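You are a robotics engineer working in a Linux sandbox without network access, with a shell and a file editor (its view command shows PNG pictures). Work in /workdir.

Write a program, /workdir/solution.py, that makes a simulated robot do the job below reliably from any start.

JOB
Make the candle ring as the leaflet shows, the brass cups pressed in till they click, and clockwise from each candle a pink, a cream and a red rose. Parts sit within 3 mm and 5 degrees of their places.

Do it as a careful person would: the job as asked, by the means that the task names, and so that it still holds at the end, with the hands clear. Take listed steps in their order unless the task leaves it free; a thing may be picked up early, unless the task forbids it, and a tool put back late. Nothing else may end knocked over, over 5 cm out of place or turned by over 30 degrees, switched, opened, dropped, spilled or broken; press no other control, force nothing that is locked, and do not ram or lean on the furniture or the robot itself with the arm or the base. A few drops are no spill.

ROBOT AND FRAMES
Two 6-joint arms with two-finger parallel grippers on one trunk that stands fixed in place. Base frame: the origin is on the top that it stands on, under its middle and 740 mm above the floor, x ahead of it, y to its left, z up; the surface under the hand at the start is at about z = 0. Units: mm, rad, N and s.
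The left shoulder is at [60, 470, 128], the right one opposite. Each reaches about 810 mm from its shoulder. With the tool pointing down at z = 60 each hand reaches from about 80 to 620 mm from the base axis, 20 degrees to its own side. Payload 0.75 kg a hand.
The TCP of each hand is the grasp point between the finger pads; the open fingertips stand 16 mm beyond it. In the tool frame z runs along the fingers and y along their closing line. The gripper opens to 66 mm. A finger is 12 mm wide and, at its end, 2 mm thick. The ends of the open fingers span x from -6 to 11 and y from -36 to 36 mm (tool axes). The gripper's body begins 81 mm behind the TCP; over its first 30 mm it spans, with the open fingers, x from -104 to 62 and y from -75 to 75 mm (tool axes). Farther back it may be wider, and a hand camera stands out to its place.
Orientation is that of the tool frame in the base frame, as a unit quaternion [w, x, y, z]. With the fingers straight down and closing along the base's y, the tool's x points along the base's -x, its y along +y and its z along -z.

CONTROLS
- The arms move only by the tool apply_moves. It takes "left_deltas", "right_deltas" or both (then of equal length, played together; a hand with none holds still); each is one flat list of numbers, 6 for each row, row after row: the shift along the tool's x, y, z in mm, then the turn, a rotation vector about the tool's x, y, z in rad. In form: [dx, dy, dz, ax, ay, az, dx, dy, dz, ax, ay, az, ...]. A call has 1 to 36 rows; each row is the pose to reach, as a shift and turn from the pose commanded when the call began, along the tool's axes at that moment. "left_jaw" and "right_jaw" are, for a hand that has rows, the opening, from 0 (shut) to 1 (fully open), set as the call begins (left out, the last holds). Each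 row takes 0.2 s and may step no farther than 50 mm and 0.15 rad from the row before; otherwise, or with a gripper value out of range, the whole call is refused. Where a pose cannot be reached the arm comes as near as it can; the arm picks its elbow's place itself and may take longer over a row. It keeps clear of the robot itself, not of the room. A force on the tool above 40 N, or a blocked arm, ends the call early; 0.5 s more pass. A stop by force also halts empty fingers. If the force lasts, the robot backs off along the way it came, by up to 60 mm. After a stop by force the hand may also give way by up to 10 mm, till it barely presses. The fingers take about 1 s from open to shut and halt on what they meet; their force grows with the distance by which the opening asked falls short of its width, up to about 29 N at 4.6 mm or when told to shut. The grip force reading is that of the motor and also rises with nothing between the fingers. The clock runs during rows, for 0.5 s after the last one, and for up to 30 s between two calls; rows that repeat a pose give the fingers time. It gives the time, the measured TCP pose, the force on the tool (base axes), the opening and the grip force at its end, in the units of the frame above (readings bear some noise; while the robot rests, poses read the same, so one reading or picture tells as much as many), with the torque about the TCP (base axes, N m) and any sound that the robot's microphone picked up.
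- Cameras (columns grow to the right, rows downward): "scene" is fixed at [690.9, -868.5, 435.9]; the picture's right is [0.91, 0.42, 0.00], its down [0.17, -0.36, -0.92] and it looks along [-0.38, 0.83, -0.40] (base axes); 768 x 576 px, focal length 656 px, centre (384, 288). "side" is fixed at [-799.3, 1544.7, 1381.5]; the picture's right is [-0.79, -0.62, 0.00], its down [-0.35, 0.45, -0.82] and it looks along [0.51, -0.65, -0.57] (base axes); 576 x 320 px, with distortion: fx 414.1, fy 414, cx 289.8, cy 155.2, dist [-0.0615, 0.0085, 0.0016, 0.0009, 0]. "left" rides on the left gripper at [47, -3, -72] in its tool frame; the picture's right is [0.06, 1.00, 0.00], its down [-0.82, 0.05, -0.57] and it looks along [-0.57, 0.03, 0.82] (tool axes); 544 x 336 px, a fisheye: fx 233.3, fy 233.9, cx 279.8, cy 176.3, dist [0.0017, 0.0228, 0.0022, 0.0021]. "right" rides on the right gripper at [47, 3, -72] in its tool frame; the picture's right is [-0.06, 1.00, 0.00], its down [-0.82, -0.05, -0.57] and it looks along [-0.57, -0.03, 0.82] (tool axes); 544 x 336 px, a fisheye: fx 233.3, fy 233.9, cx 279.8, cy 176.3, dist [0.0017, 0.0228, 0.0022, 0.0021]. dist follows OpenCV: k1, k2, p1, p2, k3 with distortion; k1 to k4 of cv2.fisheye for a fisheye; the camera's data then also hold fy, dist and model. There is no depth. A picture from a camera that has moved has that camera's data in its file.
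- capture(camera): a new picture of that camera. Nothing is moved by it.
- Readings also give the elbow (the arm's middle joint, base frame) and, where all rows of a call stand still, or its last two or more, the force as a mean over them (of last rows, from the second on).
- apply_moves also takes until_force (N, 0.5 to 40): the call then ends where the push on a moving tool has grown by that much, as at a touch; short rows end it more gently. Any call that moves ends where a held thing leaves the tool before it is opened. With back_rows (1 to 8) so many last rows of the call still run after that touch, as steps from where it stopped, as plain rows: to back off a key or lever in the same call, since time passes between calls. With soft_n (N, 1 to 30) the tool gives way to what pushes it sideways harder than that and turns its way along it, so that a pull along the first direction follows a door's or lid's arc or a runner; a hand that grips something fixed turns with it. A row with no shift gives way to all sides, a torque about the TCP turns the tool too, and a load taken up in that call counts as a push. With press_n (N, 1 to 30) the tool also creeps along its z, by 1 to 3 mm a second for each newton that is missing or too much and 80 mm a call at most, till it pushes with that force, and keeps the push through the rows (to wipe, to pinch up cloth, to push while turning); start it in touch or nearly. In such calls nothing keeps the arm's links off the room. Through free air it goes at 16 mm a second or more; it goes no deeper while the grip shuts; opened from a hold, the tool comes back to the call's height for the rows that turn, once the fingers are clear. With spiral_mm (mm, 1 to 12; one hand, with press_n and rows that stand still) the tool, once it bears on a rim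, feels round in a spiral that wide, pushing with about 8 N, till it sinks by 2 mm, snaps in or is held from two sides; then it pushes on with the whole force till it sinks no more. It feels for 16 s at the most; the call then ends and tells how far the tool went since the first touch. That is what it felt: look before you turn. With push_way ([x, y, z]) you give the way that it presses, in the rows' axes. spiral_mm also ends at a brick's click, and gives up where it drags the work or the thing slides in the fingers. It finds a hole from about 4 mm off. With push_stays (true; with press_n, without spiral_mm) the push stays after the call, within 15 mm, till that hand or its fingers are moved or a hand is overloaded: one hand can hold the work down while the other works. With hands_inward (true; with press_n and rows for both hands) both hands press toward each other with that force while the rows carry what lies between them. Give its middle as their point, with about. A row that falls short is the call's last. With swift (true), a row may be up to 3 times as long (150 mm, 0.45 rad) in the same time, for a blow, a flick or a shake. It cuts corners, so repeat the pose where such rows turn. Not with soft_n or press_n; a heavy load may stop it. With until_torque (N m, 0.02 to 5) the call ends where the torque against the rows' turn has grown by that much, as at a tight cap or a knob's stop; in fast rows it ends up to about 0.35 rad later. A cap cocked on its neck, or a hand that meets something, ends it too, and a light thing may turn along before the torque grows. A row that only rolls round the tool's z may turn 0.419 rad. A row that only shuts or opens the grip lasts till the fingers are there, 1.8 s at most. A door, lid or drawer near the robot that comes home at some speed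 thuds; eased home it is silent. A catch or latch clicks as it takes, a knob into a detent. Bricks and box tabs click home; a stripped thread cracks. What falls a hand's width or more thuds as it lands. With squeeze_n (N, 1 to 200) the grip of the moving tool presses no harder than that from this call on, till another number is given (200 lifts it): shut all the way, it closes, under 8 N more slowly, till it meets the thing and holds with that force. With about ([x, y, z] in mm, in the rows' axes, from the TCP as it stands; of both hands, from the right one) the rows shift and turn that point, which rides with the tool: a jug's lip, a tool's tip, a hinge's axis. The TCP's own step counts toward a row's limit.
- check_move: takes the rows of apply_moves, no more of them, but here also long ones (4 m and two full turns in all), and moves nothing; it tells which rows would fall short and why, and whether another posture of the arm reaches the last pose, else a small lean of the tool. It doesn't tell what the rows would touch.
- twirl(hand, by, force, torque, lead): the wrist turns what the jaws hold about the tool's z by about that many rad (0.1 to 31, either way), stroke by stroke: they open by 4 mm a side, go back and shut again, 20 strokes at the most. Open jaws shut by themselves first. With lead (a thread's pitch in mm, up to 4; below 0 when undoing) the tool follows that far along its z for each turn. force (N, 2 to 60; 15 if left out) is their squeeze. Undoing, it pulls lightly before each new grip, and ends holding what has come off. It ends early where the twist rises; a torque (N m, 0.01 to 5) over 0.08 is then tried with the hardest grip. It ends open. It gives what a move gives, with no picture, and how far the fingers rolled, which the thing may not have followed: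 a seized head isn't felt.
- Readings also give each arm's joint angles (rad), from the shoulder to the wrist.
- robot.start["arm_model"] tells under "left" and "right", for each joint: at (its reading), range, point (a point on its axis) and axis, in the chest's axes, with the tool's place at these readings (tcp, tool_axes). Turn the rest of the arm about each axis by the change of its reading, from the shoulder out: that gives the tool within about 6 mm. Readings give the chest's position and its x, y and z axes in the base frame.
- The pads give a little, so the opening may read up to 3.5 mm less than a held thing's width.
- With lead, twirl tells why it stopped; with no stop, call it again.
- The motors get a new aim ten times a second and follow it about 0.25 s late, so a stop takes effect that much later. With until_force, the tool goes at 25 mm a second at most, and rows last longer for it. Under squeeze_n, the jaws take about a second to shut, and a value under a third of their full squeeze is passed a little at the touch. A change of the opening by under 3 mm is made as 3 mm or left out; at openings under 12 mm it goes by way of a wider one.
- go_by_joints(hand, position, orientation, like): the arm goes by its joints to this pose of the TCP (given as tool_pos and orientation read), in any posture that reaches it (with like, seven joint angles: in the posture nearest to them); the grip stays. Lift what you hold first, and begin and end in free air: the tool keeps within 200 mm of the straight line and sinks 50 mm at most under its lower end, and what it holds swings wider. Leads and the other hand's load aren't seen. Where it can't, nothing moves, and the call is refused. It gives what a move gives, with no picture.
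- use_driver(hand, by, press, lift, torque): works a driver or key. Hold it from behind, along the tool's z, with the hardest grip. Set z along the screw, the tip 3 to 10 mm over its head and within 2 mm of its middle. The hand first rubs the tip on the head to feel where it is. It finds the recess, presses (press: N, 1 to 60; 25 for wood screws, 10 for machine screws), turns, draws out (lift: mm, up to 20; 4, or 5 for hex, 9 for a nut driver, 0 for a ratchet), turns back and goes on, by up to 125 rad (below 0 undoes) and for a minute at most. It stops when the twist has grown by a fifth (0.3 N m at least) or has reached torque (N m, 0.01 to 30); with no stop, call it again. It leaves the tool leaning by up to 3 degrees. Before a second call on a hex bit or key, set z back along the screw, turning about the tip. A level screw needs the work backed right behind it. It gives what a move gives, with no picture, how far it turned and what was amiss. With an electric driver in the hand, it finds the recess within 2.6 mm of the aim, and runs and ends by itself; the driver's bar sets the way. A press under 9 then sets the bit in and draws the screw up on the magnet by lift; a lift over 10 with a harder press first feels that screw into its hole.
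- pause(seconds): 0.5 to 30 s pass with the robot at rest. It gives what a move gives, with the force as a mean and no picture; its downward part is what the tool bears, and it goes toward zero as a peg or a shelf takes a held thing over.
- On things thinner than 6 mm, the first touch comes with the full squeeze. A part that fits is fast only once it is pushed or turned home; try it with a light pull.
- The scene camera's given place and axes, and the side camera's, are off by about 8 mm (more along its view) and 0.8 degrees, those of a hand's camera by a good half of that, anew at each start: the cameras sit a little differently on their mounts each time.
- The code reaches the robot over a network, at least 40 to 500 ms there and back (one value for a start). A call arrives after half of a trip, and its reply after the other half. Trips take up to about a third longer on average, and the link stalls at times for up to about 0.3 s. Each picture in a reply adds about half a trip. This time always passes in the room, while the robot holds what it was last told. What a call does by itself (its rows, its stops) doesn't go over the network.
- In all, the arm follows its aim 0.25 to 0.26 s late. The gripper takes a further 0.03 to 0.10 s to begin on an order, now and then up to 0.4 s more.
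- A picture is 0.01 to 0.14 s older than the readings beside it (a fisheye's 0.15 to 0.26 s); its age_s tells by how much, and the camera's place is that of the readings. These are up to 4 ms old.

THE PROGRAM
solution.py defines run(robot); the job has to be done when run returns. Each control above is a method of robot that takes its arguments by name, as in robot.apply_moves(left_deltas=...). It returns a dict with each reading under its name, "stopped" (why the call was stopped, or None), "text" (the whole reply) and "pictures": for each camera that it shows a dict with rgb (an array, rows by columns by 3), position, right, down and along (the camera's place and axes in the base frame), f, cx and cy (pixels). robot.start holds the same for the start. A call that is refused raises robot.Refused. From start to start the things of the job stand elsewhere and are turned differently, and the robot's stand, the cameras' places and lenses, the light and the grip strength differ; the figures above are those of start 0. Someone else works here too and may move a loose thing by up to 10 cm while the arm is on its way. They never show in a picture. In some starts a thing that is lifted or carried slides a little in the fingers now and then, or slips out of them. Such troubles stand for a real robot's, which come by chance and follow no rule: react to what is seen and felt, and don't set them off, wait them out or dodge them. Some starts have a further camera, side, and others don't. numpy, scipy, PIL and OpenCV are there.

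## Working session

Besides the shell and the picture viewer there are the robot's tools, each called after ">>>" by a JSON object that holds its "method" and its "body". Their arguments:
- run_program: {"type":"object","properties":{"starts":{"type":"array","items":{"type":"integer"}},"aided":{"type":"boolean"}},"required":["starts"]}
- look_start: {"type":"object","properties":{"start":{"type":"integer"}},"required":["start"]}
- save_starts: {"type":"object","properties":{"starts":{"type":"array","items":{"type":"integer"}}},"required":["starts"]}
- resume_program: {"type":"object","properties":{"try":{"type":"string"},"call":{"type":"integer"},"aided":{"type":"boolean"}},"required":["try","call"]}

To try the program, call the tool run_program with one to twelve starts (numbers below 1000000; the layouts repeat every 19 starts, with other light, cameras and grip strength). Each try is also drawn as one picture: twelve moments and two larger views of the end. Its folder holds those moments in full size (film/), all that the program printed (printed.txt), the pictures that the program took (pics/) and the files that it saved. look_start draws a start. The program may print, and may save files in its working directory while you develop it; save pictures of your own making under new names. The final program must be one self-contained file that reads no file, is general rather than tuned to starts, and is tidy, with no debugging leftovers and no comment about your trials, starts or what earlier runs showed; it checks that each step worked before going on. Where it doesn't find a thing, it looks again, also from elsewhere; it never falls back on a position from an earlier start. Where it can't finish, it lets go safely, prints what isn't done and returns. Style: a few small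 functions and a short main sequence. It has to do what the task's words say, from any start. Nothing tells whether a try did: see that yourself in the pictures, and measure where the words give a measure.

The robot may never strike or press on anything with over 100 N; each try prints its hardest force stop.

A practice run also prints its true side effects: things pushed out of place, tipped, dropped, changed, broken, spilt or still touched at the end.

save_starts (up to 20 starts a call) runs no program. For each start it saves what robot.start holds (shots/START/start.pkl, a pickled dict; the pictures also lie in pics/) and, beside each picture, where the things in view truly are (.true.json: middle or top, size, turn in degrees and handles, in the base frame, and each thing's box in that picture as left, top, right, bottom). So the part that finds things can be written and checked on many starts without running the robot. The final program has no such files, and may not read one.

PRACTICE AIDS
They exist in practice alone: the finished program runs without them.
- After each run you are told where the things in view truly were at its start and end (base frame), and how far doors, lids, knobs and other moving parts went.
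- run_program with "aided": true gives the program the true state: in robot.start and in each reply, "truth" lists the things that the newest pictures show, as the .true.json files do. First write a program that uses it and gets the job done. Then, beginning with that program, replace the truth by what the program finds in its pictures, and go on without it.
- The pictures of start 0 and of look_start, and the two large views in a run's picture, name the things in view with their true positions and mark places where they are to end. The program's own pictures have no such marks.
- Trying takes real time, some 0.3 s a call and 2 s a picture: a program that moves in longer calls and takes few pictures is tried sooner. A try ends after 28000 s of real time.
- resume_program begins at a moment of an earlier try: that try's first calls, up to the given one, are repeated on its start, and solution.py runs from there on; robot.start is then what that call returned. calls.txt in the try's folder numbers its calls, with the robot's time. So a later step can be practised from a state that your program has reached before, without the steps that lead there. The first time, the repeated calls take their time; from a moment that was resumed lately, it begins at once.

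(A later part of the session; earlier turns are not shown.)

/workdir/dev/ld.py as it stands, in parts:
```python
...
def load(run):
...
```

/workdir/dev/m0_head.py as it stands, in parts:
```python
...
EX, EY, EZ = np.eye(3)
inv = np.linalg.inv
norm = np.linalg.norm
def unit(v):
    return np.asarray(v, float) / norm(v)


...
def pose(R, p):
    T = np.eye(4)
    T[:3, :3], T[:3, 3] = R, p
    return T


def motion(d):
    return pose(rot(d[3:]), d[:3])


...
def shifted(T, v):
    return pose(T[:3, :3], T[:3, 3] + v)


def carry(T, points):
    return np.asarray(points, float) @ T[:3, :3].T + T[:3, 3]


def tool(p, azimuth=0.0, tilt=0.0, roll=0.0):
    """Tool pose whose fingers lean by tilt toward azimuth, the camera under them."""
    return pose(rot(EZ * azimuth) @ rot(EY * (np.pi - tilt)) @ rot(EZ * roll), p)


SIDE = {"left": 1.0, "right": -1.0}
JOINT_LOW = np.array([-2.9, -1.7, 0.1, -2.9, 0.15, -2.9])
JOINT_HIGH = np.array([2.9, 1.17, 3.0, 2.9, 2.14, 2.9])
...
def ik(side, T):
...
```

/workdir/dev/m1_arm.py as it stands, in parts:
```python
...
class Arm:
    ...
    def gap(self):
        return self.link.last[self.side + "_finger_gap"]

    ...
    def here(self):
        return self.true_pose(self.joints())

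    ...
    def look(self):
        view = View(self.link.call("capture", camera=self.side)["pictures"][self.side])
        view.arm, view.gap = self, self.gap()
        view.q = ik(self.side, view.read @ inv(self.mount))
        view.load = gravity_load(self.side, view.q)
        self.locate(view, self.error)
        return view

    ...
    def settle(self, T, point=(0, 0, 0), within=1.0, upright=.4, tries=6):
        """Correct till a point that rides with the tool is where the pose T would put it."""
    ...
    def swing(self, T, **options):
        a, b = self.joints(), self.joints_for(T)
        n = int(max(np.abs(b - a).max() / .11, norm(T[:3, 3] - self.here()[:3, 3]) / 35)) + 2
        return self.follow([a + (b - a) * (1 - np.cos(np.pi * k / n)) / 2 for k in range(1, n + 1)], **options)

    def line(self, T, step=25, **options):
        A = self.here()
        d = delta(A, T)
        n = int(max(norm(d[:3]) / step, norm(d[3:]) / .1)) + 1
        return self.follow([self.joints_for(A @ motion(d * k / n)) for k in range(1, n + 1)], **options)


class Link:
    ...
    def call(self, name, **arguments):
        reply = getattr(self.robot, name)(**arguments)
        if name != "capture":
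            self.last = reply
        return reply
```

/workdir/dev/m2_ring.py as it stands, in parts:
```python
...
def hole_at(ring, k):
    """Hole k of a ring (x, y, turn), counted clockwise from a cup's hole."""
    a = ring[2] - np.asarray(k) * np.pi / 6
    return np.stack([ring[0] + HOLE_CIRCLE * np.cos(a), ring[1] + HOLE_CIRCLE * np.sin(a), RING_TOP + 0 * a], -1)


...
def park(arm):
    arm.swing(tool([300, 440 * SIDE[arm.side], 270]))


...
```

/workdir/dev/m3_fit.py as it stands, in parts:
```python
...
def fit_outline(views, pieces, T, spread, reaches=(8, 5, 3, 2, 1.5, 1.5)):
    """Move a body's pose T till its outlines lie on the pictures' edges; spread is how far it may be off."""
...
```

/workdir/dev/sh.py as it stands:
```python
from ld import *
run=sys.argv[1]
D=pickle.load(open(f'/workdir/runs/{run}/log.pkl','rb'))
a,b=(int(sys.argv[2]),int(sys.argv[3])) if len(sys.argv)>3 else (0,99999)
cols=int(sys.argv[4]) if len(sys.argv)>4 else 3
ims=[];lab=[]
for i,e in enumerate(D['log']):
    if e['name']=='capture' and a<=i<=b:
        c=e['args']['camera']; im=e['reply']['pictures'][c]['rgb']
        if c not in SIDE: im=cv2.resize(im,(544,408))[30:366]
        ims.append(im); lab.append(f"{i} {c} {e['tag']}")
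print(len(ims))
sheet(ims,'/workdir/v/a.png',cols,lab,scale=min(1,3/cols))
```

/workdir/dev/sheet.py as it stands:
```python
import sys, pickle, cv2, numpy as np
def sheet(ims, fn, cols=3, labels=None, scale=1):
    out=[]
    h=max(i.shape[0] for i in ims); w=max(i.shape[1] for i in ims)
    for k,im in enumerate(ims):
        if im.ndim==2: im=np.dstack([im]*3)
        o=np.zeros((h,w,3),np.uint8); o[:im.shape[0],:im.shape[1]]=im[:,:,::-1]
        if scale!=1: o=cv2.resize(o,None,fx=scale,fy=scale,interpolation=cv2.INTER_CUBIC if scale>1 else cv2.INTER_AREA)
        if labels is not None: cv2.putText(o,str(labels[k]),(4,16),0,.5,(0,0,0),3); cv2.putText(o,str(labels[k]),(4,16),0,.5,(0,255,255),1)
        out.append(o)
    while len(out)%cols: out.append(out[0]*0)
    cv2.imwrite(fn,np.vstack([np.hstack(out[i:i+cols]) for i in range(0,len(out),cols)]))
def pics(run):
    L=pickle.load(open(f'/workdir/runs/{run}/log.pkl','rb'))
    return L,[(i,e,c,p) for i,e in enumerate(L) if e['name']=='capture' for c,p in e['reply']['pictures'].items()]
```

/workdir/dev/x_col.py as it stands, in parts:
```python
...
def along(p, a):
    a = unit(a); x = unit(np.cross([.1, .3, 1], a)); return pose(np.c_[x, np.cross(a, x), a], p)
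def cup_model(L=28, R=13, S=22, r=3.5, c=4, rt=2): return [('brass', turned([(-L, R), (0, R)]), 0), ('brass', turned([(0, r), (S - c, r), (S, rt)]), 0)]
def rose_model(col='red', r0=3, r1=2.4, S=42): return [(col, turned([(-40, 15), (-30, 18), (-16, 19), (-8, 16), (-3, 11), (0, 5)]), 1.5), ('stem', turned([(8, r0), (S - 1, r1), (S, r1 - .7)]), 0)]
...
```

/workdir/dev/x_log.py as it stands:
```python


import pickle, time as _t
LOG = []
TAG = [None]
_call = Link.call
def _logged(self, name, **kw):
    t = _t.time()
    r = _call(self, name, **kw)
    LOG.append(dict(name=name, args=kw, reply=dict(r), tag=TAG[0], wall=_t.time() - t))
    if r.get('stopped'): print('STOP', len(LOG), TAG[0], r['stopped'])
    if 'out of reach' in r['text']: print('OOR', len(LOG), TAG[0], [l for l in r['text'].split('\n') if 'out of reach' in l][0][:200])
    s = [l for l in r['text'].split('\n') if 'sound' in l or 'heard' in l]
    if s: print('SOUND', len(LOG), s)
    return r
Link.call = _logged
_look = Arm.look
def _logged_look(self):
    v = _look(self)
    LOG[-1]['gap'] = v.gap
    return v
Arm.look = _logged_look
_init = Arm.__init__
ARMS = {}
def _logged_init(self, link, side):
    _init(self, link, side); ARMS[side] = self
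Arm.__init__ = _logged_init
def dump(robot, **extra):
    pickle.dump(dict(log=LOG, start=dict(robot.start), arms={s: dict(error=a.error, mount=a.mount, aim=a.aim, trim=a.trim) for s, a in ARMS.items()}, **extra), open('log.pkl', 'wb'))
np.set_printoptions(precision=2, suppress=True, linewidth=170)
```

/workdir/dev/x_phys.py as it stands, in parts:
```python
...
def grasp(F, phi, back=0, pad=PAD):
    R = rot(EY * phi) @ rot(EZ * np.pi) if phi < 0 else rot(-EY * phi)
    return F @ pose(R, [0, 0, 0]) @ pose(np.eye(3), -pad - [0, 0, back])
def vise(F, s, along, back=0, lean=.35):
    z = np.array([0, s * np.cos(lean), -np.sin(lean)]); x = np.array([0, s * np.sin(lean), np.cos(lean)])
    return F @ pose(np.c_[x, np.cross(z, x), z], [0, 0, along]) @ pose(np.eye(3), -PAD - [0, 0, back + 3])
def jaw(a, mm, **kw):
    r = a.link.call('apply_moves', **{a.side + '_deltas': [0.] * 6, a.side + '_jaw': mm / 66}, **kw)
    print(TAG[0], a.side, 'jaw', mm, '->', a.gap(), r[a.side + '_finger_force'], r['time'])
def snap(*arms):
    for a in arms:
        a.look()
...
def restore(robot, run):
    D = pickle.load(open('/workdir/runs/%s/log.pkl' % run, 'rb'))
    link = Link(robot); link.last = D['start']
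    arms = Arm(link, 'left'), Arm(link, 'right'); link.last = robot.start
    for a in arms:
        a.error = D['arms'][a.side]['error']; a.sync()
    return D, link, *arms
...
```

View /workdir/v/a.png

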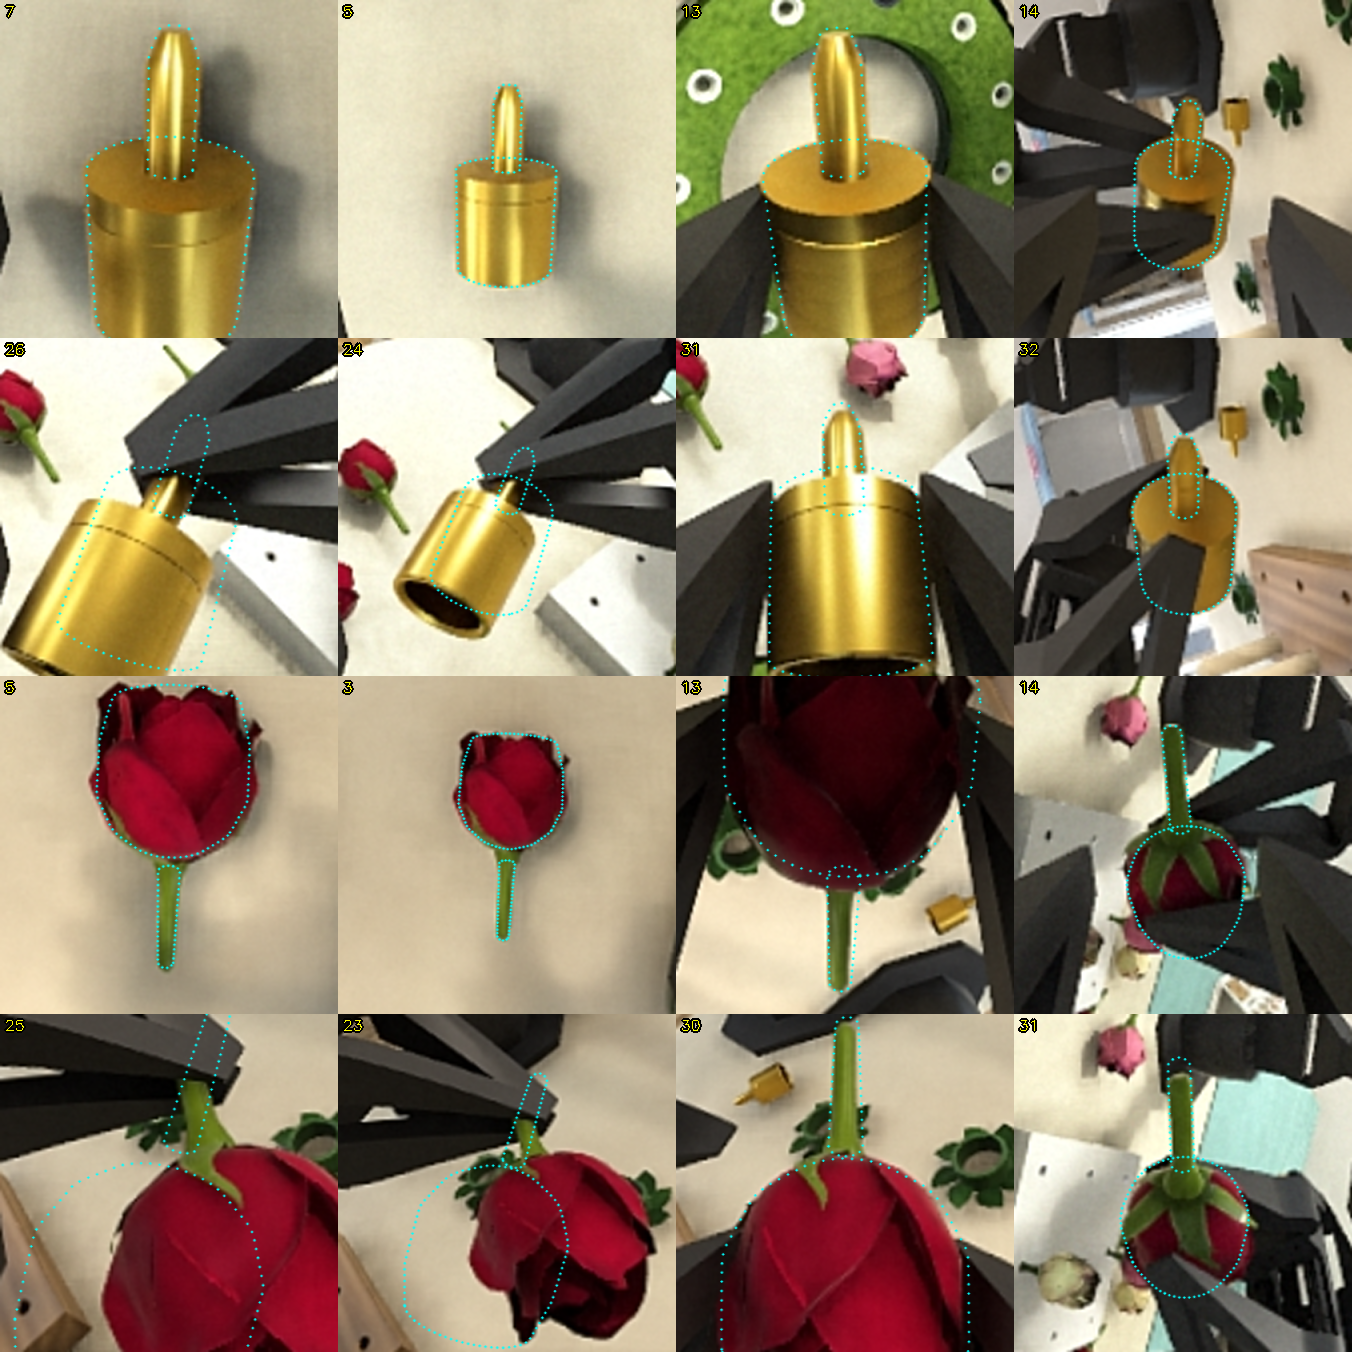

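```bash
cd /workdir/dev; rm ../v/a.png; cat > t.py <<'E'
from ld import *
exec(open('x_phys.py').read())
SP=np.array([10,10,10,.3,.3,.01])
for run,ids,ref,M,d in (('007_start0',[26,24],27,cup_model(),11),('008_start0',[25,23],26,rose_model(),27)):
    D=load(run); V=D['V']; H=V[ref].tool
    print('down in vise frame',H[:3,:3].T@-EZ, [ (i,e['reply'].get('time')) for i,e in enumerate(D['log']) if 17<i<29])
    for lean in (0,-20,-40,-60,-80):
        a=np.array([np.cos(np.radians(lean)),0,np.sin(np.radians(lean))])
        T,q=fit_outline([V[i] for i in ids],M,H@along([2.5,0,7]-a*d,a),SP)
        L=inv(H)@T; print(lean,L[:3,3],L[:3,2],'lean %.1f'%np.degrees(np.arcsin(L[2,2])),q.ravel(), 'at x=2.5:',L[:3,3]+L[:3,2]*(2.5-L[0,3])/L[0,2])
E
python t.py
```

```text
down in vise frame [0.12 0.9  0.42] [(18, 144.3), (19, None), (20, 146.7), (21, None), (22, 149.2), (23, 153.4), (24, None), (25, 155.8), (26, None), (27, None), (28, 160.9)]
0 [-7.5   1.82  9.89] [ 0.99 -0.1   0.07] lean 3.8 [0.07 0.22 0.1  0.21] at x=2.5: [ 2.5   0.77 10.56]
-20 [-4.71  5.71 11.41] [ 0.81 -0.04 -0.59] lean -36.3 [0.11 0.15 0.2  0.2 ] at x=2.5: [2.5  5.39 6.12]
-40 [-6.53  1.1  13.18] [ 0.7  -0.04 -0.71] lean -45.5 [0.4  0.19 0.54 0.21] at x=2.5: [2.5  0.58 3.96]
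-60 [-5.45  0.48 13.87] [ 0.46  0.09 -0.88] lean -62.0 [0.06 0.16 0.19 0.22] at x=2.5: [ 2.5   1.95 -1.35]
-80 [ 0.96  3.98 14.87] [ 0.09  0.13 -0.99] lean -81.2 [0.03 0.09 0.05 0.17] at x=2.5: [ 2.5   6.27 -2.92]
down in vise frame [ 0.12 -0.9   0.41] [(18, None), (19, 144.8), (20, None), (21, 147.2), (22, 154.6), (23, None), (24, 156.9), (25, None), (26, None), (27, 160.8), (28, 162.6)]
0 [-23.8   -0.92   9.97] [ 0.98 -0.2  -0.03] lean -2.0 [0.07 0.2  0.05 0.23] at x=2.5: [ 2.5  -6.17  9.03]
-20 [-22.22  -2.59  15.5 ] [ 0.98  0.1  -0.18] lean -10.6 [0.21 0.13 0.15 0.27] at x=2.5: [ 2.5  -0.12 10.83]
-40 [-19.45   0.61  23.27] [ 0.81 -0.05 -0.59] lean -35.9 [0.95 0.25 0.9  0.3 ] at x=2.5: [ 2.5  -0.62  7.34]
-60 [-20.     3.18  23.01] [ 0.79  0.08 -0.61] lean -37.6 [0.97 0.22 0.91 0.33] at x=2.5: [2.5  5.38 5.61]
-80 [-7.64 -8.76 27.72] [ 0.44  0.16 -0.88] lean -61.8 [0.2  0.14 0.15 0.21] at x=2.5: [ 2.5  -5.16  7.62]
```

```bash
cd /workdir/dev
cat > t.py <<'E'
from ld import *
ims=[];lab=[]
for s in range(19):
    S=pickle.load(open(f'../shots/{s}/start.pkl','rb'))
    ims.append(S['pictures']['left']['rgb'][:260,20:520]); lab.append(s)
sheet(ims,'../v/a.png',4,lab,scale=.8)
E
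python t.py
```

```text
(no output)
```

View /workdir/v/a.png

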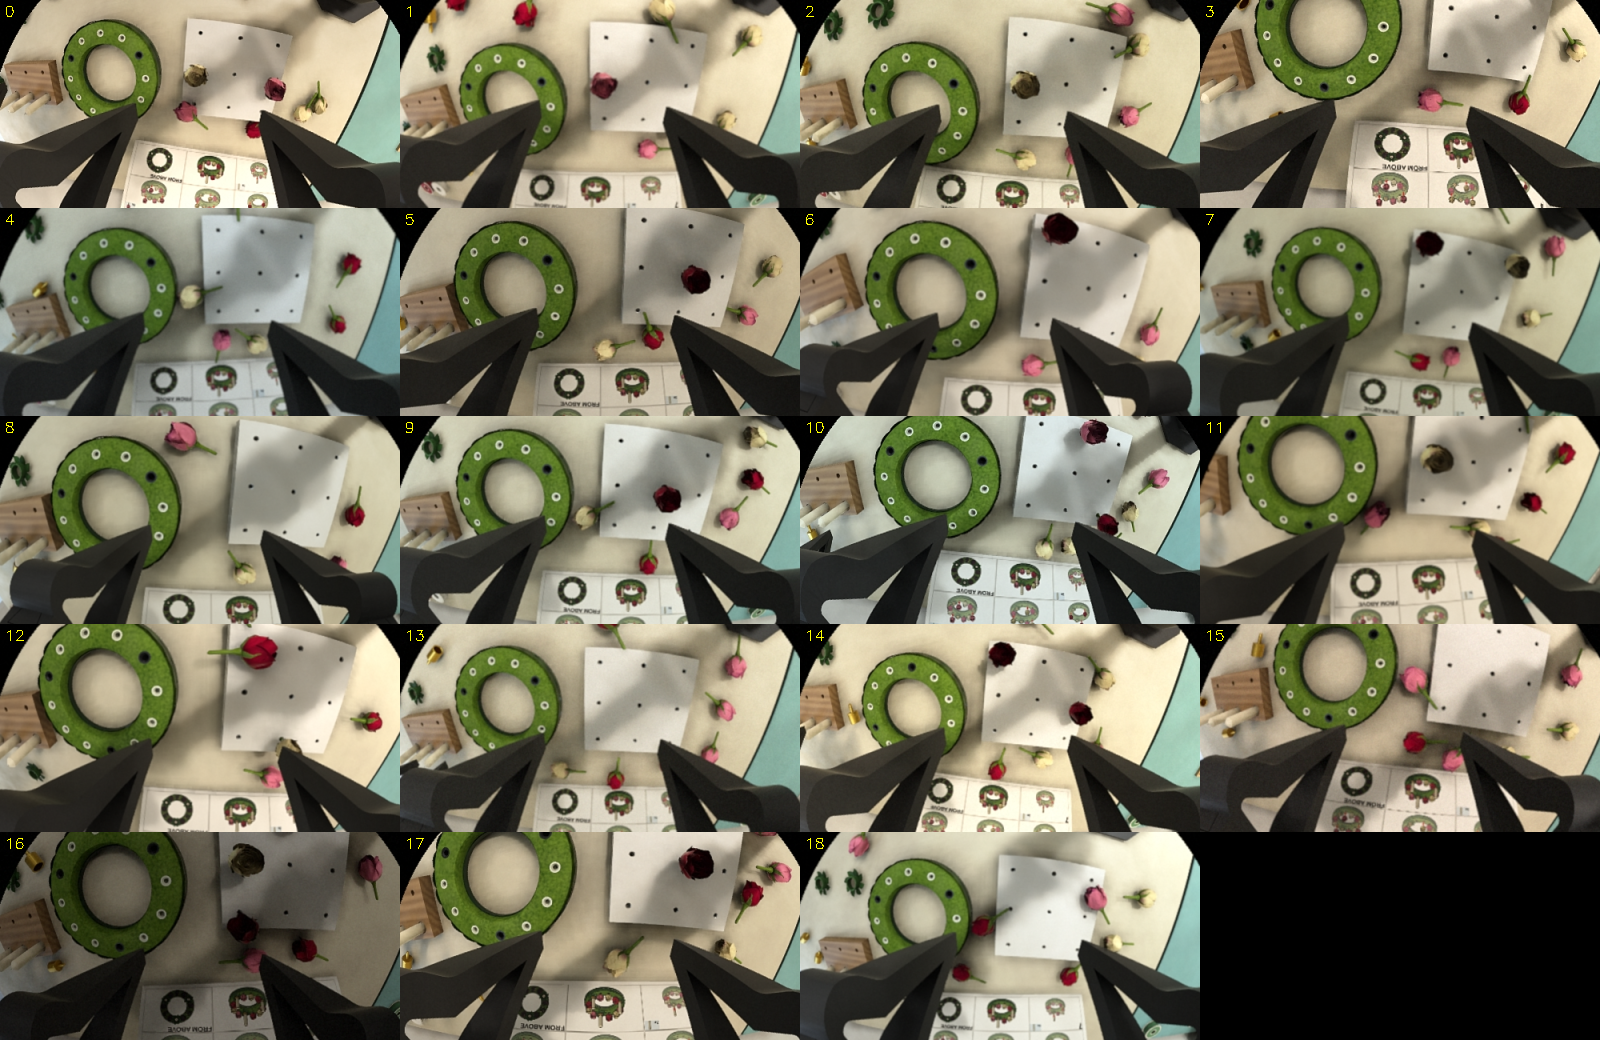

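```bash
cd /workdir/dev; rm ../v/a.png; cat > m4_room.py <<'E'


def hand_balls(gap):
    """The gripper as balls (x, y, z, radius) in the tool frame."""
    balls = []
    for z, wide, thick in [(15, 4.5, 1), (11, 5, 2), (6, 5.5, 3.5), (0, 7, 5), (-10, 10, 7.5), (-22, 13, 10), (-40, 15, 13), (-58, 10, 13)]:
        balls += [(2.5 + x * wide, s * (gap / 2 + thick), z, thick) for x in (-1, 0, 1) for s in (-1, 1)]
    balls += [(2, y, -84, 19) for y in range(-60, 61, 20)]
    balls += [(x, y, z, 20) for x, z in [(-68, -122), (-98, -112), (-88, -140), (-30, -112)] for y in (-9, 9)]
    return np.array(balls + [(52, 0, -82, 13), (33, 0, -90, 13), (-8, 0, -120, 30), (0, 0, -160, 36), (0, 0, -200, 38)], float)
E
cat > t.py <<'E'
from ld import *
exec(open('x_phys.py').read())
def margin(side,T):
    q=ik(side,T); return min(np.min(q-JOINT_LOW),np.min(JOINT_HIGH-q),q[2]-.45, q[4]-.25)
def apart(A,ga,B,gb):
    a,b=hand_balls(ga),hand_balls(gb)
    return (norm(carry(A,a[:,:3])[:,None]-carry(B,b[:,:3]),axis=2)-a[:,3:]-b[:,3]).min()
def vise2(F,s,along,back,lean,flip):
    return vise(F,s,along,back,lean)@(motion([5,0,0,0,0,np.pi]) if flip else np.eye(4))
res=[]
for x in (200,250,300,350):
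 for y in (-60,0,60):
  for z in (170,210):
   for az in np.radians(np.arange(-180,180,10)):
    F=tool([x,y,z],az,np.pi/2,np.pi)
    mp=min(margin('left',grasp(F,p,b)) for p in (np.pi/2,-np.pi/2,.55,.9) for b in (0,55))
    if mp<0: continue
    for s in (1,-1):
     for lean in (.1,.3,.5):
      for flip in (0,1):
        mo=min(margin('right',vise2(F,s,al,b,lean,flip)) for al in (25,44) for b in (0,60))
        if mo<0: continue
        c=min(apart(grasp(F,p),g,vise2(F,s,al,0,lean,flip),30) for p in (np.pi/2,-np.pi/2,.55,.9) for al,g in ((25,50),(44,66)))
        res.append((min(mp,mo),mp,mo,c,x,y,z,np.degrees(az),s,lean,flip))
res.sort(reverse=True)
for r in res[:12]: print(np.array(r))
print()
for r in [r for r in res if r[3]>4][:12]: print(np.array(r))
E
python t.py
```

```text
[  0.48   0.48   0.7  -11.09 200.    60.   170.     0.    -1.     0.3    1.  ]
[  0.48   0.48   0.6   -5.1  200.    60.   170.     0.    -1.     0.5    1.  ]
[  0.48   0.48   0.6  -11.09 200.    60.   170.     0.    -1.     0.3    0.  ]
[  0.48   0.48   0.55 -14.68 200.    60.   170.     0.    -1.     0.1    1.  ]
[  0.48   0.48   0.53 -14.68 200.    60.   170.     0.    -1.     0.1    0.  ]
[   0.48    0.48    0.77  -11.09  200.     60.    170.   -140.      1.      0.3     0.  ]
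[   0.48    0.48    0.69  -14.68  200.     60.    170.   -140.      1.      0.1     0.  ]
[   0.48    0.48    0.65  -11.09  200.     60.    170.   -140.      1.      0.3     1.  ]
[   0.48    0.48    0.55   -5.1   200.     60.    170.   -140.      1.      0.5     0.  ]
[   0.48    0.48    0.54   -5.1   200.     60.    170.   -140.      1.      0.5     1.  ]
[   0.48    0.48    0.51  -14.68  200.     60.    170.   -140.      1.      0.1     1.  ]
[  0.48   0.48   0.7   -5.1  200.    60.   170.   -10.    -1.     0.5    1.  ]
```

```bash
cd /workdir/dev; cat > t.py <<'E'
from ld import *
exec(open('x_phys.py').read())
def margin(side,T):
    q=ik(side,T); return min(np.min(q-JOINT_LOW),np.min(JOINT_HIGH-q),q[2]-.45, q[4]-.25)
def apart(A,ga,B,gb):
    a,b=hand_balls(ga),hand_balls(gb)
    return (norm(carry(A,a[:,:3])[:,None]-carry(B,b[:,:3]),axis=2)-a[:,3:]-b[:,3]).min()
def vise2(F,s,along,back,lean,flip):
    return vise(F,s,along,back,lean)@(motion([5,0,0,0,0,np.pi]) if flip else np.eye(4))
F=np.eye(4)
for lean in (.35,.5,.7,.9,1.2):
  for flip in (0,1):
    out=[]
    for al,d in ((29,26),(44,40)):
        for p in (np.pi/2,-np.pi/2,.55,.9):
            out.append(min(apart(grasp(F,p),d,vise2(F,1,al,0,lean,flip),22),apart(grasp(F,p),d+18,vise2(F,1,al,0,lean,flip),6)))
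    print(lean,flip,np.round(out))
res=[]
for x in (180,220,260,300):
 for y in (-40,0,40,80):
  for z in (160,200):
   for az in np.radians(np.arange(-180,180,10)):
    F=tool([x,y,z],az,np.pi/2,np.pi)
    mp=min(margin('left',grasp(F,p,b)) for p in (np.pi/2,-np.pi/2,.55,.9) for b in (0,55))
    if mp<0: continue
    for s in (1,-1):
     for lean in (.7,):
      for flip in (0,1):
        mo=min(margin('right',vise2(F,s,al,b,lean,flip)) for al in (25,44) for b in (0,60))
        if mo<0: continue
        res.append((min(mp,mo),mp,mo,x,y,z,np.degrees(az),s,lean,flip))
res.sort(reverse=True)
for r in [r for r in res if r[3]>=220 and r[4]<=40][:20]: print(np.array(r))
E
python t.py
```

```text
0.35 0 [-3. -3.  8.  8.  9.  9. 21. 21.]
0.35 1 [-3. -3.  8.  8.  9.  9. 21. 21.]
0.5 0 [-0. -0. 11. 10. 14. 14. 26. 26.]
0.5 1 [-0. -0. 11. 10. 14. 14. 26. 26.]
0.7 0 [ 4.  4. 14. 14. 19. 19. 29. 29.]
0.7 1 [ 4.  4. 14. 14. 19. 19. 29. 29.]
0.9 0 [ 7.  7. 15. 15. 23. 23. 30. 30.]
0.9 1 [ 7.  7. 15. 15. 23. 23. 30. 30.]
1.2 0 [10. 10. 15. 14. 26. 26. 30. 30.]
1.2 1 [10. 10. 15. 14. 26. 26. 30. 30.]
[  0.47   0.47   0.48 220.    40.   160.     0.    -1.     0.7    1.  ]
[   0.47    0.47    0.6   220.     40.    160.   -130.      1.      0.7     0.  ]
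[   0.47    0.47    0.59  220.     40.    160.   -130.      1.      0.7     1.  ]
[  0.47   0.47   0.59 220.    40.   160.   -10.    -1.     0.7    1.  ]
[   0.46    0.46    0.78  220.     40.    160.   -120.      1.      0.7     0.  ]
[   0.46    0.46    0.7   220.     40.    160.   -120.      1.      0.7     1.  ]
[   0.46    0.46    0.49  220.     40.    160.   -120.     -1.      0.7     0.  ]
[  0.46   0.46   0.69 220.    40.   160.   -20.    -1.     0.7    1.  ]
[  0.46   0.46   0.59 220.    40.   160.   -20.    -1.     0.7    0.  ]
[   0.46    0.46    0.69  220.     40.    160.   -110.      1.      0.7     0.  ]
[   0.46    0.46    0.62  220.     40.    160.   -110.     -1.      0.7     0.  ]
[   0.46    0.46    0.58  220.     40.    160.   -110.      1.      0.7     1.  ]
[   0.46    0.46    0.52  220.     40.    160.   -110.     -1.      0.7     1.  ]
[  0.46   0.47   0.46 220.    40.   160.   -10.    -1.     0.7    0.  ]
[  0.45   0.45   0.72 220.    40.   160.   -30.    -1.     0.7    1.  ]
[  0.45   0.45   0.71 220.    40.   160.   -30.    -1.     0.7    0.  ]
[   0.43    0.43    0.71  260.     40.    160.   -130.      1.      0.7     0.  ]
[   0.43    0.43    0.7   260.     40.    160.   -130.      1.      0.7     1.  ]
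[  0.43   0.43   0.52 260.    40.   160.   -10.    -1.     0.7    1.  ]
[   0.43    0.43    0.73  260.     40.    160.   -120.      1.      0.7     0.  ]
```

```bash
cd /workdir/dev; cat >> x_phys.py <<'E'
SP = np.array([10, 10, 10, .3, .3, .01])
def info(a, what=''):
    r = a.link.last
    print('  ', len(LOG), what, 'F', r[a.side + '_ft_force'], 'gap', a.gap(), r[a.side + '_finger_force'], 'stop', r['stopped'])
def measure(P, views, M, T):
    T, q = fit_outline(views, M, T, SP)
    L = inv(views[0].tool) @ T
    print('  held', L[:3, 3], 'phi %.1f side %.1f' % (np.degrees(np.arctan2(L[0, 2], L[2, 2])), np.degrees(np.arcsin(L[1, 2]))), q.ravel())
    return L
def handover2(P, O, phi0, pad0, phi, M, grip, stem, sq):
    """F: origin at the first grip point; grip = its distance behind the base plane; stem = vise distance before it"""
    s = SIDE[P.side]
    F = tool([230, 40 * s, 185], -2.1 * s, np.pi / 2, np.pi)
    B = F @ motion([0, 0, grip, 0, 0, 0])
    O.swing(vise(B, s, stem, 70, -.2), jaw=66)
    P.swing(grasp(F, phi0, 0, pad0))
    L = measure(P, [P.look(), O.look()], M, B)
    B = P.here() @ L
    a = B[:3, 2]; x = unit(EZ - a * a[2]); B = pose(np.c_[x, np.cross(a, x), a], B[:3, 3])
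    O.swing(vise(B, s, stem, 40, .8), jaw=22)
    O.line(vise(B, s, stem, 0, .8)); O.settle(vise(B, s, stem, 0, .8), within=1.2); snap(O)
    jaw(O, 0, squeeze_n=15)
    jaw(P, 62)
    F = B @ motion([0, 0, -grip, 0, 0, 0])
    P.line(grasp(F, phi0, 55)); P.swing(grasp(F, phi, 55))
    L = measure(P, [P.look()], M, B)
    P.line(grasp(F, phi)); P.settle(grasp(F, phi), within=1.2)
    L = measure(P, [P.look()], M, B)
    jaw(P, 0, squeeze_n=sq); jaw(O, 30)
    O.line(vise(B, s, stem, 45, .8)); O.swing(vise(B, s, stem, 60, -.2), jaw=66)
    L = measure(P, [P.look(), O.look()], M, B)
    O.link.call('pause', seconds=8)
    L = measure(P, [P.look(), O.look()], M, B)
    park(O)
    return L
def place_pose(L, tip, p, az):
    """tool pose that stands the held part upright with its tip at p, the fingers leaning toward az"""
    a = L[:3, 2]; x = unit(EZ - a * a[2])
    R = np.c_[[np.cos(az), np.sin(az), 0], np.cross(-EZ, [np.cos(az), np.sin(az), 0]), -EZ] @ np.c_[x, np.cross(a, x), a].T
    return pose(R, p - R @ carry(L, [0, 0, tip]))
E
cat > e8.py <<'E'
def run(robot):
    D, link, left, right = restore(robot, '006_start0')
    ring = D['ring']
    try:
        TAG[0] = 'cup'; P = right; M = cup_model()
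        G = lambda b: tool(np.array([540.5, -139.7, 21 + b]), np.radians(72 + 180)) @ pose(np.eye(3), [-2.5, 0, 0])
        P.swing(G(100)); P.line(G(0)); P.settle(G(0), within=1.5)
        jaw(P, 0, squeeze_n=20); P.line(G(150))
        L = handover2(right, left, np.pi / 2, np.array([2.5, 0, 8]), .55, M, 16, 13, 200)
        h = hole_at(ring, 0); tip = carry(L, [0, 0, 22]); print('hole', h)
        I = lambda z: place_pose(L, 22, h + [0, 0, z], 1.0)
        P.swing(I(80)); measure(P, [P.look()], M, P.here() @ L)
        P.line(I(15)); P.settle(I(15), tip, .6); measure(P, [P.look()], M, P.here() @ L)
        P.line(I(3)); P.settle(I(3), tip, .6); snap(P); info(P, 'hover')
        for z in (-4, -10, -15, -19, -22, -26, -30, -36):
            P.line(I(z), step=4); info(P, (z, carry(P.here(), tip) - h)); snap(P)
        link.call('capture', camera='scene')
        jaw(P, 45); P.line(shifted(P.here(), [0, 0, 50])); snap(P); link.call('capture', camera='scene')
    finally:
        dump(robot, ring=ring)
E
cat > mk.sh <<'E'
cd /workdir/dev; cat m0_head.py m1_arm.py m2_ring.py m3_fit.py x_log.py x_col.py x_phys.py $1 > ../solution.py
E
sh mk.sh e8.py
```

```text
(no output)
```

>>> {"method": "resume_program", "body": {"try": "006_start0", "call": 54}}

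```text
start 0: the program ran to its end; ended at 237 s after 71 calls; force stops 0; side effects: none; picture: runs/009_start0/film.png
truly, at the start (base frame, mm): moss ring middle [355.0, -5.0, 18.0], turned -90.0 degrees; leaf collar middle [138.0, -146.0, 8.0], turned -147.0 degrees; candle middle [405.0, -202.0, 61.0], turned -93.0 degrees; leaf collar middle [180.0, -266.0, 8.0], turned 177.0 degrees; candle middle [401.0, -270.0, 61.0], turned -93.0 degrees; leaf collar middle [368.0, -453.0, 8.0], turned 136.0 degrees; candle middle [397.0, -338.0, 61.0], turned -93.0 degrees; rose head middle [151.0, 22.0, 22.0], turned -173.0 degrees; rose head middle [382.0, 452.0, 21.0], turned 74.0 degrees; rose head middle [430.0, 193.0, 47.0], turned -39.0 degrees; rose head middle [103.0, 130.0, 22.0], turned -104.0 degrees; rose head middle [352.0, 474.0, 21.0], turned -66.0 degrees; rose head middle [337.0, 338.0, 47.0], turned -95.0 degrees; rose head middle [449.0, 353.0, 22.0], turned 35.0 degrees; rose head middle [334.0, 192.0, 47.0], turned 47.0 degrees; rose head middle [131.0, 273.0, 22.0], turned 78.0 degrees
truly, at the end (base frame, mm): moss ring middle [363.0, -8.0, 18.0], turned -92.0 degrees; leaf collar middle [138.0, -146.0, 8.0], turned -147.0 degrees; candle middle [405.0, -202.0, 61.0], turned -93.0 degrees; leaf collar middle [180.0, -266.0, 8.0], turned 177.0 degrees; candle middle [401.0, -270.0, 61.0], turned -93.0 degrees; leaf collar middle [368.0, -453.0, 8.0], turned 136.0 degrees; candle middle [397.0, -338.0, 61.0], turned -93.0 degrees; rose head middle [151.0, 22.0, 22.0], turned -173.0 degrees; rose head middle [382.0, 452.0, 21.0], turned 74.0 degrees; rose head middle [430.0, 193.0, 47.0], turned -39.0 degrees; rose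 head middle [103.0, 130.0, 22.0], turned -104.0 degrees; rose head middle [352.0, 474.0, 21.0], turned -66.0 degrees; rose head middle [337.0, 338.0, 47.0], turned -95.0 degrees; rose head middle [449.0, 353.0, 22.0], turned 35.0 degrees; rose head middle [334.0, 192.0, 47.0], turned 47.0 degrees; rose head middle [131.0, 273.0, 22.0], turned 78.0 degrees
   settle [-2.2   0.   -4.42 -0.14  0.32  0.31]
   settle [-2.29 -1.09 -2.91 -0.37  0.43 -0.01]
   settle [-1.9  -0.6  -5.42 -0.23  0.25 -0.01]
   settle [-0.09 -0.29 -2.53 -0.21 -0.16 -0.1 ]
cup right jaw 0 -> 25.9 17.7 127.2
STOP 11 cup stopped in row 10 (right hand): the arm was blocked; the commanded pose is now the measured one
  held [  83.56 -189.71  -10.77] phi 92.8 side -28.7 [0. 0. 0. 0.]
   settle [19.22  2.4   4.01  0.34 -0.13  2.77]
   settle [18.21  3.13  1.79  0.55  0.17  2.45]
   settle [18.24  2.65  0.59  0.88  0.21  2.38]
   settle [17.44  2.58 -0.31  1.04  0.18  2.38]
   settle [15.93  2.73 -2.32  1.39  0.38  2.31]
   settle [16.2   3.56  0.17  0.66  0.32  2.11]
cup left jaw 0 -> 0.1 0.0 157.0
SOUND 25 ['heard: thud']
cup right jaw 62 -> 62.0 0.1 158.4
  held [14.31 -1.06 71.47] phi 30.0 side 3.5 [0.05 0.  ]
   settle [ 0.29  1.56  0.25  0.12 -0.08  0.24]
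   settle [-0.11  0.55 -0.64 -0.43  0.01 -0.02]
  held [13.21 -0.34 19.14] phi 30.2 side -1.6 [0.02 0.  ]
cup right jaw 0 -> 0.0 22.1 171.9
cup left jaw 30 -> 30.2 0.0 173.3
  held [15.27 -2.23 19.27] phi 35.5 side -7.8 [0.01 0.05 0.   0.  ]
  held [14.86 -2.01 20.59] phi 34.8 side -6.6 [0.02 0.06 0.   0.  ]
hole [452.53  -5.99  36.  ]
  held [15.79 -1.95 20.36] phi 34.9 side -6.6 [0. 0.]
   settle [ 1.88  1.71  0.85  0.11 -0.14  0.18]
   settle [-0.85 -0.88 -1.52 -0.58  0.5   0.2 ]
   settle [ 0.1   0.16 -0.72 -0.29  0.44 -0.26]
  held [15.18 -1.87 20.06] phi 34.8 side -6.5 [0. 0.]
   settle [ 0.74  0.99  0.65  0.05 -0.01  0.14]
   settle [ 0.15 -0.23  0.06 -0.33  0.1  -0.05]
   50 hover F [0.1, -1.0, -1.1] gap 0.0 22.8 stop None
   51 (-4, array([-1.73, -1.12, -6.63])) F [-4.2, -4.5, -2.8] gap 0.0 22.8 stop None
   53 (-10, array([ -0.78,  -1.31, -11.83])) F [-0.3, 0.5, -1.0] gap 0.0 22.4 stop None
   55 (-15, array([  1.06,   1.07, -13.84])) F [-0.9, -1.2, -0.5] gap 0.0 22.8 stop None
   57 (-19, array([ -1.43,  -1.4 , -20.81])) F [-2.3, -2.5, -2.3] gap 0.0 22.7 stop None
   59 (-22, array([  0.97,   0.44, -20.93])) F [-0.3, 1.1, -0.1] gap 0.0 22.4 stop None
   61 (-26, array([ -0.58,  -1.84, -28.6 ])) F [-4.7, -4.6, -2.8] gap 0.0 22.9 stop None
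   63 (-30, array([  0.9 ,  -0.13, -28.82])) F [2.1, 2.7, 1.1] gap 0.0 22.2 stop None
   65 (-36, array([ -1.05,  -0.77, -34.6 ])) F [-3.6, -5.5, -1.5] gap 0.0 22.4 stop None
cup right jaw 45 -> 17.6 0.5 234.3
```

```bash
cd /workdir/dev; python - <<'E'
import pickle
D=pickle.load(open('../runs/009_start0/log.pkl','rb'))
for i in (9,10,11,16,24): print(i,D['log'][i]['name'],D['log'][i]['reply']['text'][:900].replace('\n',' | '),'\n')
E
```

```text
9 apply_moves time: 135.4 | left_tool_pos: [294.4, 14.9, 189.7] | left_orientation: [0.403, -0.424, -0.559, 0.587] | left_ft_force: [-1.4, 2.2, -0.3] | left_moment: [0.03, 0.03, -0.04] | left_finger_gap: 66.0 | left_finger_force: 0.2 | left_joint angles: [0.747, 0.986, 0.0, 0.778, 1.484, 2.068, -0.26] | left_elbow: [268.0, 277.9, 244.0] | right_tool_pos: [521.0, -152.8, 160.7] | right_orientation: [-0.002, 0.803, 0.595, 0.002] | right_ft_force: [4.3, 2.4, 0.4] | right_moment: [-0.13, 0.16, 0.03] | right_finger_gap: 25.9 | right_finger_force: 18.7 | right_joint angles: [0.6, 0.944, 0.0, 0.267, 0.005, 1.925, 2.468] | right_elbow: [289.0, -313.0, 255.0] | left joints allow a turn about the tool's z of: [2.793, -3.316] | chest position: [-0.0, 0.1, 128.3] | chest axes: [[1.0, 0.0, 0.0], [0.0, 1.0, 0.0], [0.0, 0.0, 1.0]] 

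10 apply_moves time: 138.2 | left_tool_pos: [270.2, 6.6, 191.1] | left_orientation: [0.416, -0.446, -0.54, 0.58] | left_ft_force: [-6.3, 3.3, 0.1] | left_moment: [0.02, -0.02, -0.33] | left_finger_gap: 66.0 | left_finger_force: 0.0 | left_joint angles: [0.798, 0.984, 0.0, 0.78, 1.484, 2.082, -0.279] | left_elbow: [258.1, 268.0, 245.0] | right_tool_pos: [410.0, -103.5, 187.1] | right_orientation: [0.018, 0.689, 0.725, 0.006] | right_ft_force: [-5.9, -10.5, -6.5] | right_moment: [0.07, -0.28, -0.12] | right_finger_gap: 26.9 | right_finger_force: 8.7 | right_joint angles: [0.822, 0.543, 0.0, 0.92, -0.035, 1.667, 2.339] | right_elbow: [199.9, -318.8, 353.9] | right joints allow a turn about the tool's z of: [0.698, -5.236] | chest position: [-0.0, 0.1, 128.3] | chest axes: [[1.0, 0.0, 0.0], [0.0, 1.0, 0.0], [0.0, 0.0, 1.0]] | stops so far: 1 | stopped in row 10 (right hand): the arm was blocked; the commanded pose is now the measured one 

11 go_by_joints time: 139.3 | left_tool_pos: [270.8, 6.9, 190.9] | left_orientation: [0.417, -0.445, -0.541, 0.579] | left_ft_force: [0.8, -1.4, -0.9] | left_moment: [0.04, 0.18, -0.3] | left_finger_gap: 66.0 | left_finger_force: 0.1 | left_joint angles: [0.796, 0.984, 0.0, 0.78, 1.484, 2.082, -0.276] | left_elbow: [258.1, 268.0, 245.0] | right_tool_pos: [411.1, -103.6, 184.9] | right_orientation: [0.018, 0.691, 0.723, 0.004] | right_ft_force: [0.1, 0.0, 2.5] | right_moment: [0.01, 0.03, -0.01] | right_finger_gap: 26.0 | right_finger_force: 16.9 | right_joint angles: [0.822, 0.55, 0.0, 0.915, -0.037, 1.669, 2.34] | right_elbow: [201.1, -318.1, 353.1] | chest position: [-0.0, 0.1, 128.3] | chest axes: [[1.0, 0.0, 0.0], [0.0, 1.0, 0.0], [0.0, 0.0, 1.0]] | stops so far: 1 

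16 apply_moves time: 147.5 | left_tool_pos: [206.6, -9.0, 189.6] | left_orientation: [0.086, -0.111, -0.685, 0.715] | left_ft_force: [1.7, -2.9, 0.2] | left_moment: [0.23, -0.06, 0.08] | left_finger_gap: 21.7 | left_finger_force: 0.1 | left_joint angles: [0.958, 0.291, 0.0, 2.086, 2.121, 1.154, -0.979] | left_elbow: [142.2, 352.9, 398.1] | right_tool_pos: [410.3, -103.9, 182.0] | right_orientation: [0.018, 0.69, 0.724, 0.0] | right_ft_force: [-0.9, -0.7, 1.3] | right_moment: [0.0, -0.05, -0.02] | right_finger_gap: 26.0 | right_finger_force: 16.5 | right_joint angles: [0.822, 0.553, 0.0, 0.92, -0.037, 1.67, 2.34] | right_elbow: [202.0, -317.9, 352.1] | left joints allow a turn about the tool's z of: [2.094, -4.014] | chest position: [-0.0, 0.1, 128.3] | chest axes: [[1.0, 0.0, 0.0], [0.0, 1.0, 0.0], [0.0, 0.0, 1.0]] | stops so far: 1 

24 apply_moves time: 158.4 | left_tool_pos: [207.8, -8.4, 192.1] | left_orientation: [0.082, -0.111, -0.684, 0.716] | left_ft_force: [1.5, -0.5, 0.6] | left_mean force: [1.75, -1.78, 0.3] | left_moment: [0.04, 0.01, -0.02] | left_finger_gap: 0.1 | left_finger_force: 0.1 | left_joint angles: [0.955, 0.284, 0.0, 2.084, 2.122, 1.15, -0.983] | left_elbow: [142.0, 354.1, 399.1] | right_tool_pos: [409.9, -103.6, 179.1] | right_orientation: [0.018, 0.69, 0.724, -0.003] | right_ft_force: [4.9, 3.9, 4.6] | right_mean force: [3.04, 3.55, 3.08] | right_moment: [-0.18, 0.1, 0.01] | right_finger_gap: 62.0 | right_finger_force: 0.1 | right_joint angles: [0.822, 0.555, 0.0, 0.925, -0.037, 1.667, 2.34] | right_elbow: [202.1, -316.9, 352.0] | right joints allow a turn about the tool's z of: [0.698, -5.236] | chest position: [-0.0, 0.1, 128.3] | chest axes: [[1.0, 0.0, 0.0], [0.0, 1.0, 0.0], [0.0, 0.0, 1.0]] | heard: thud | stops so far: 1 
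```

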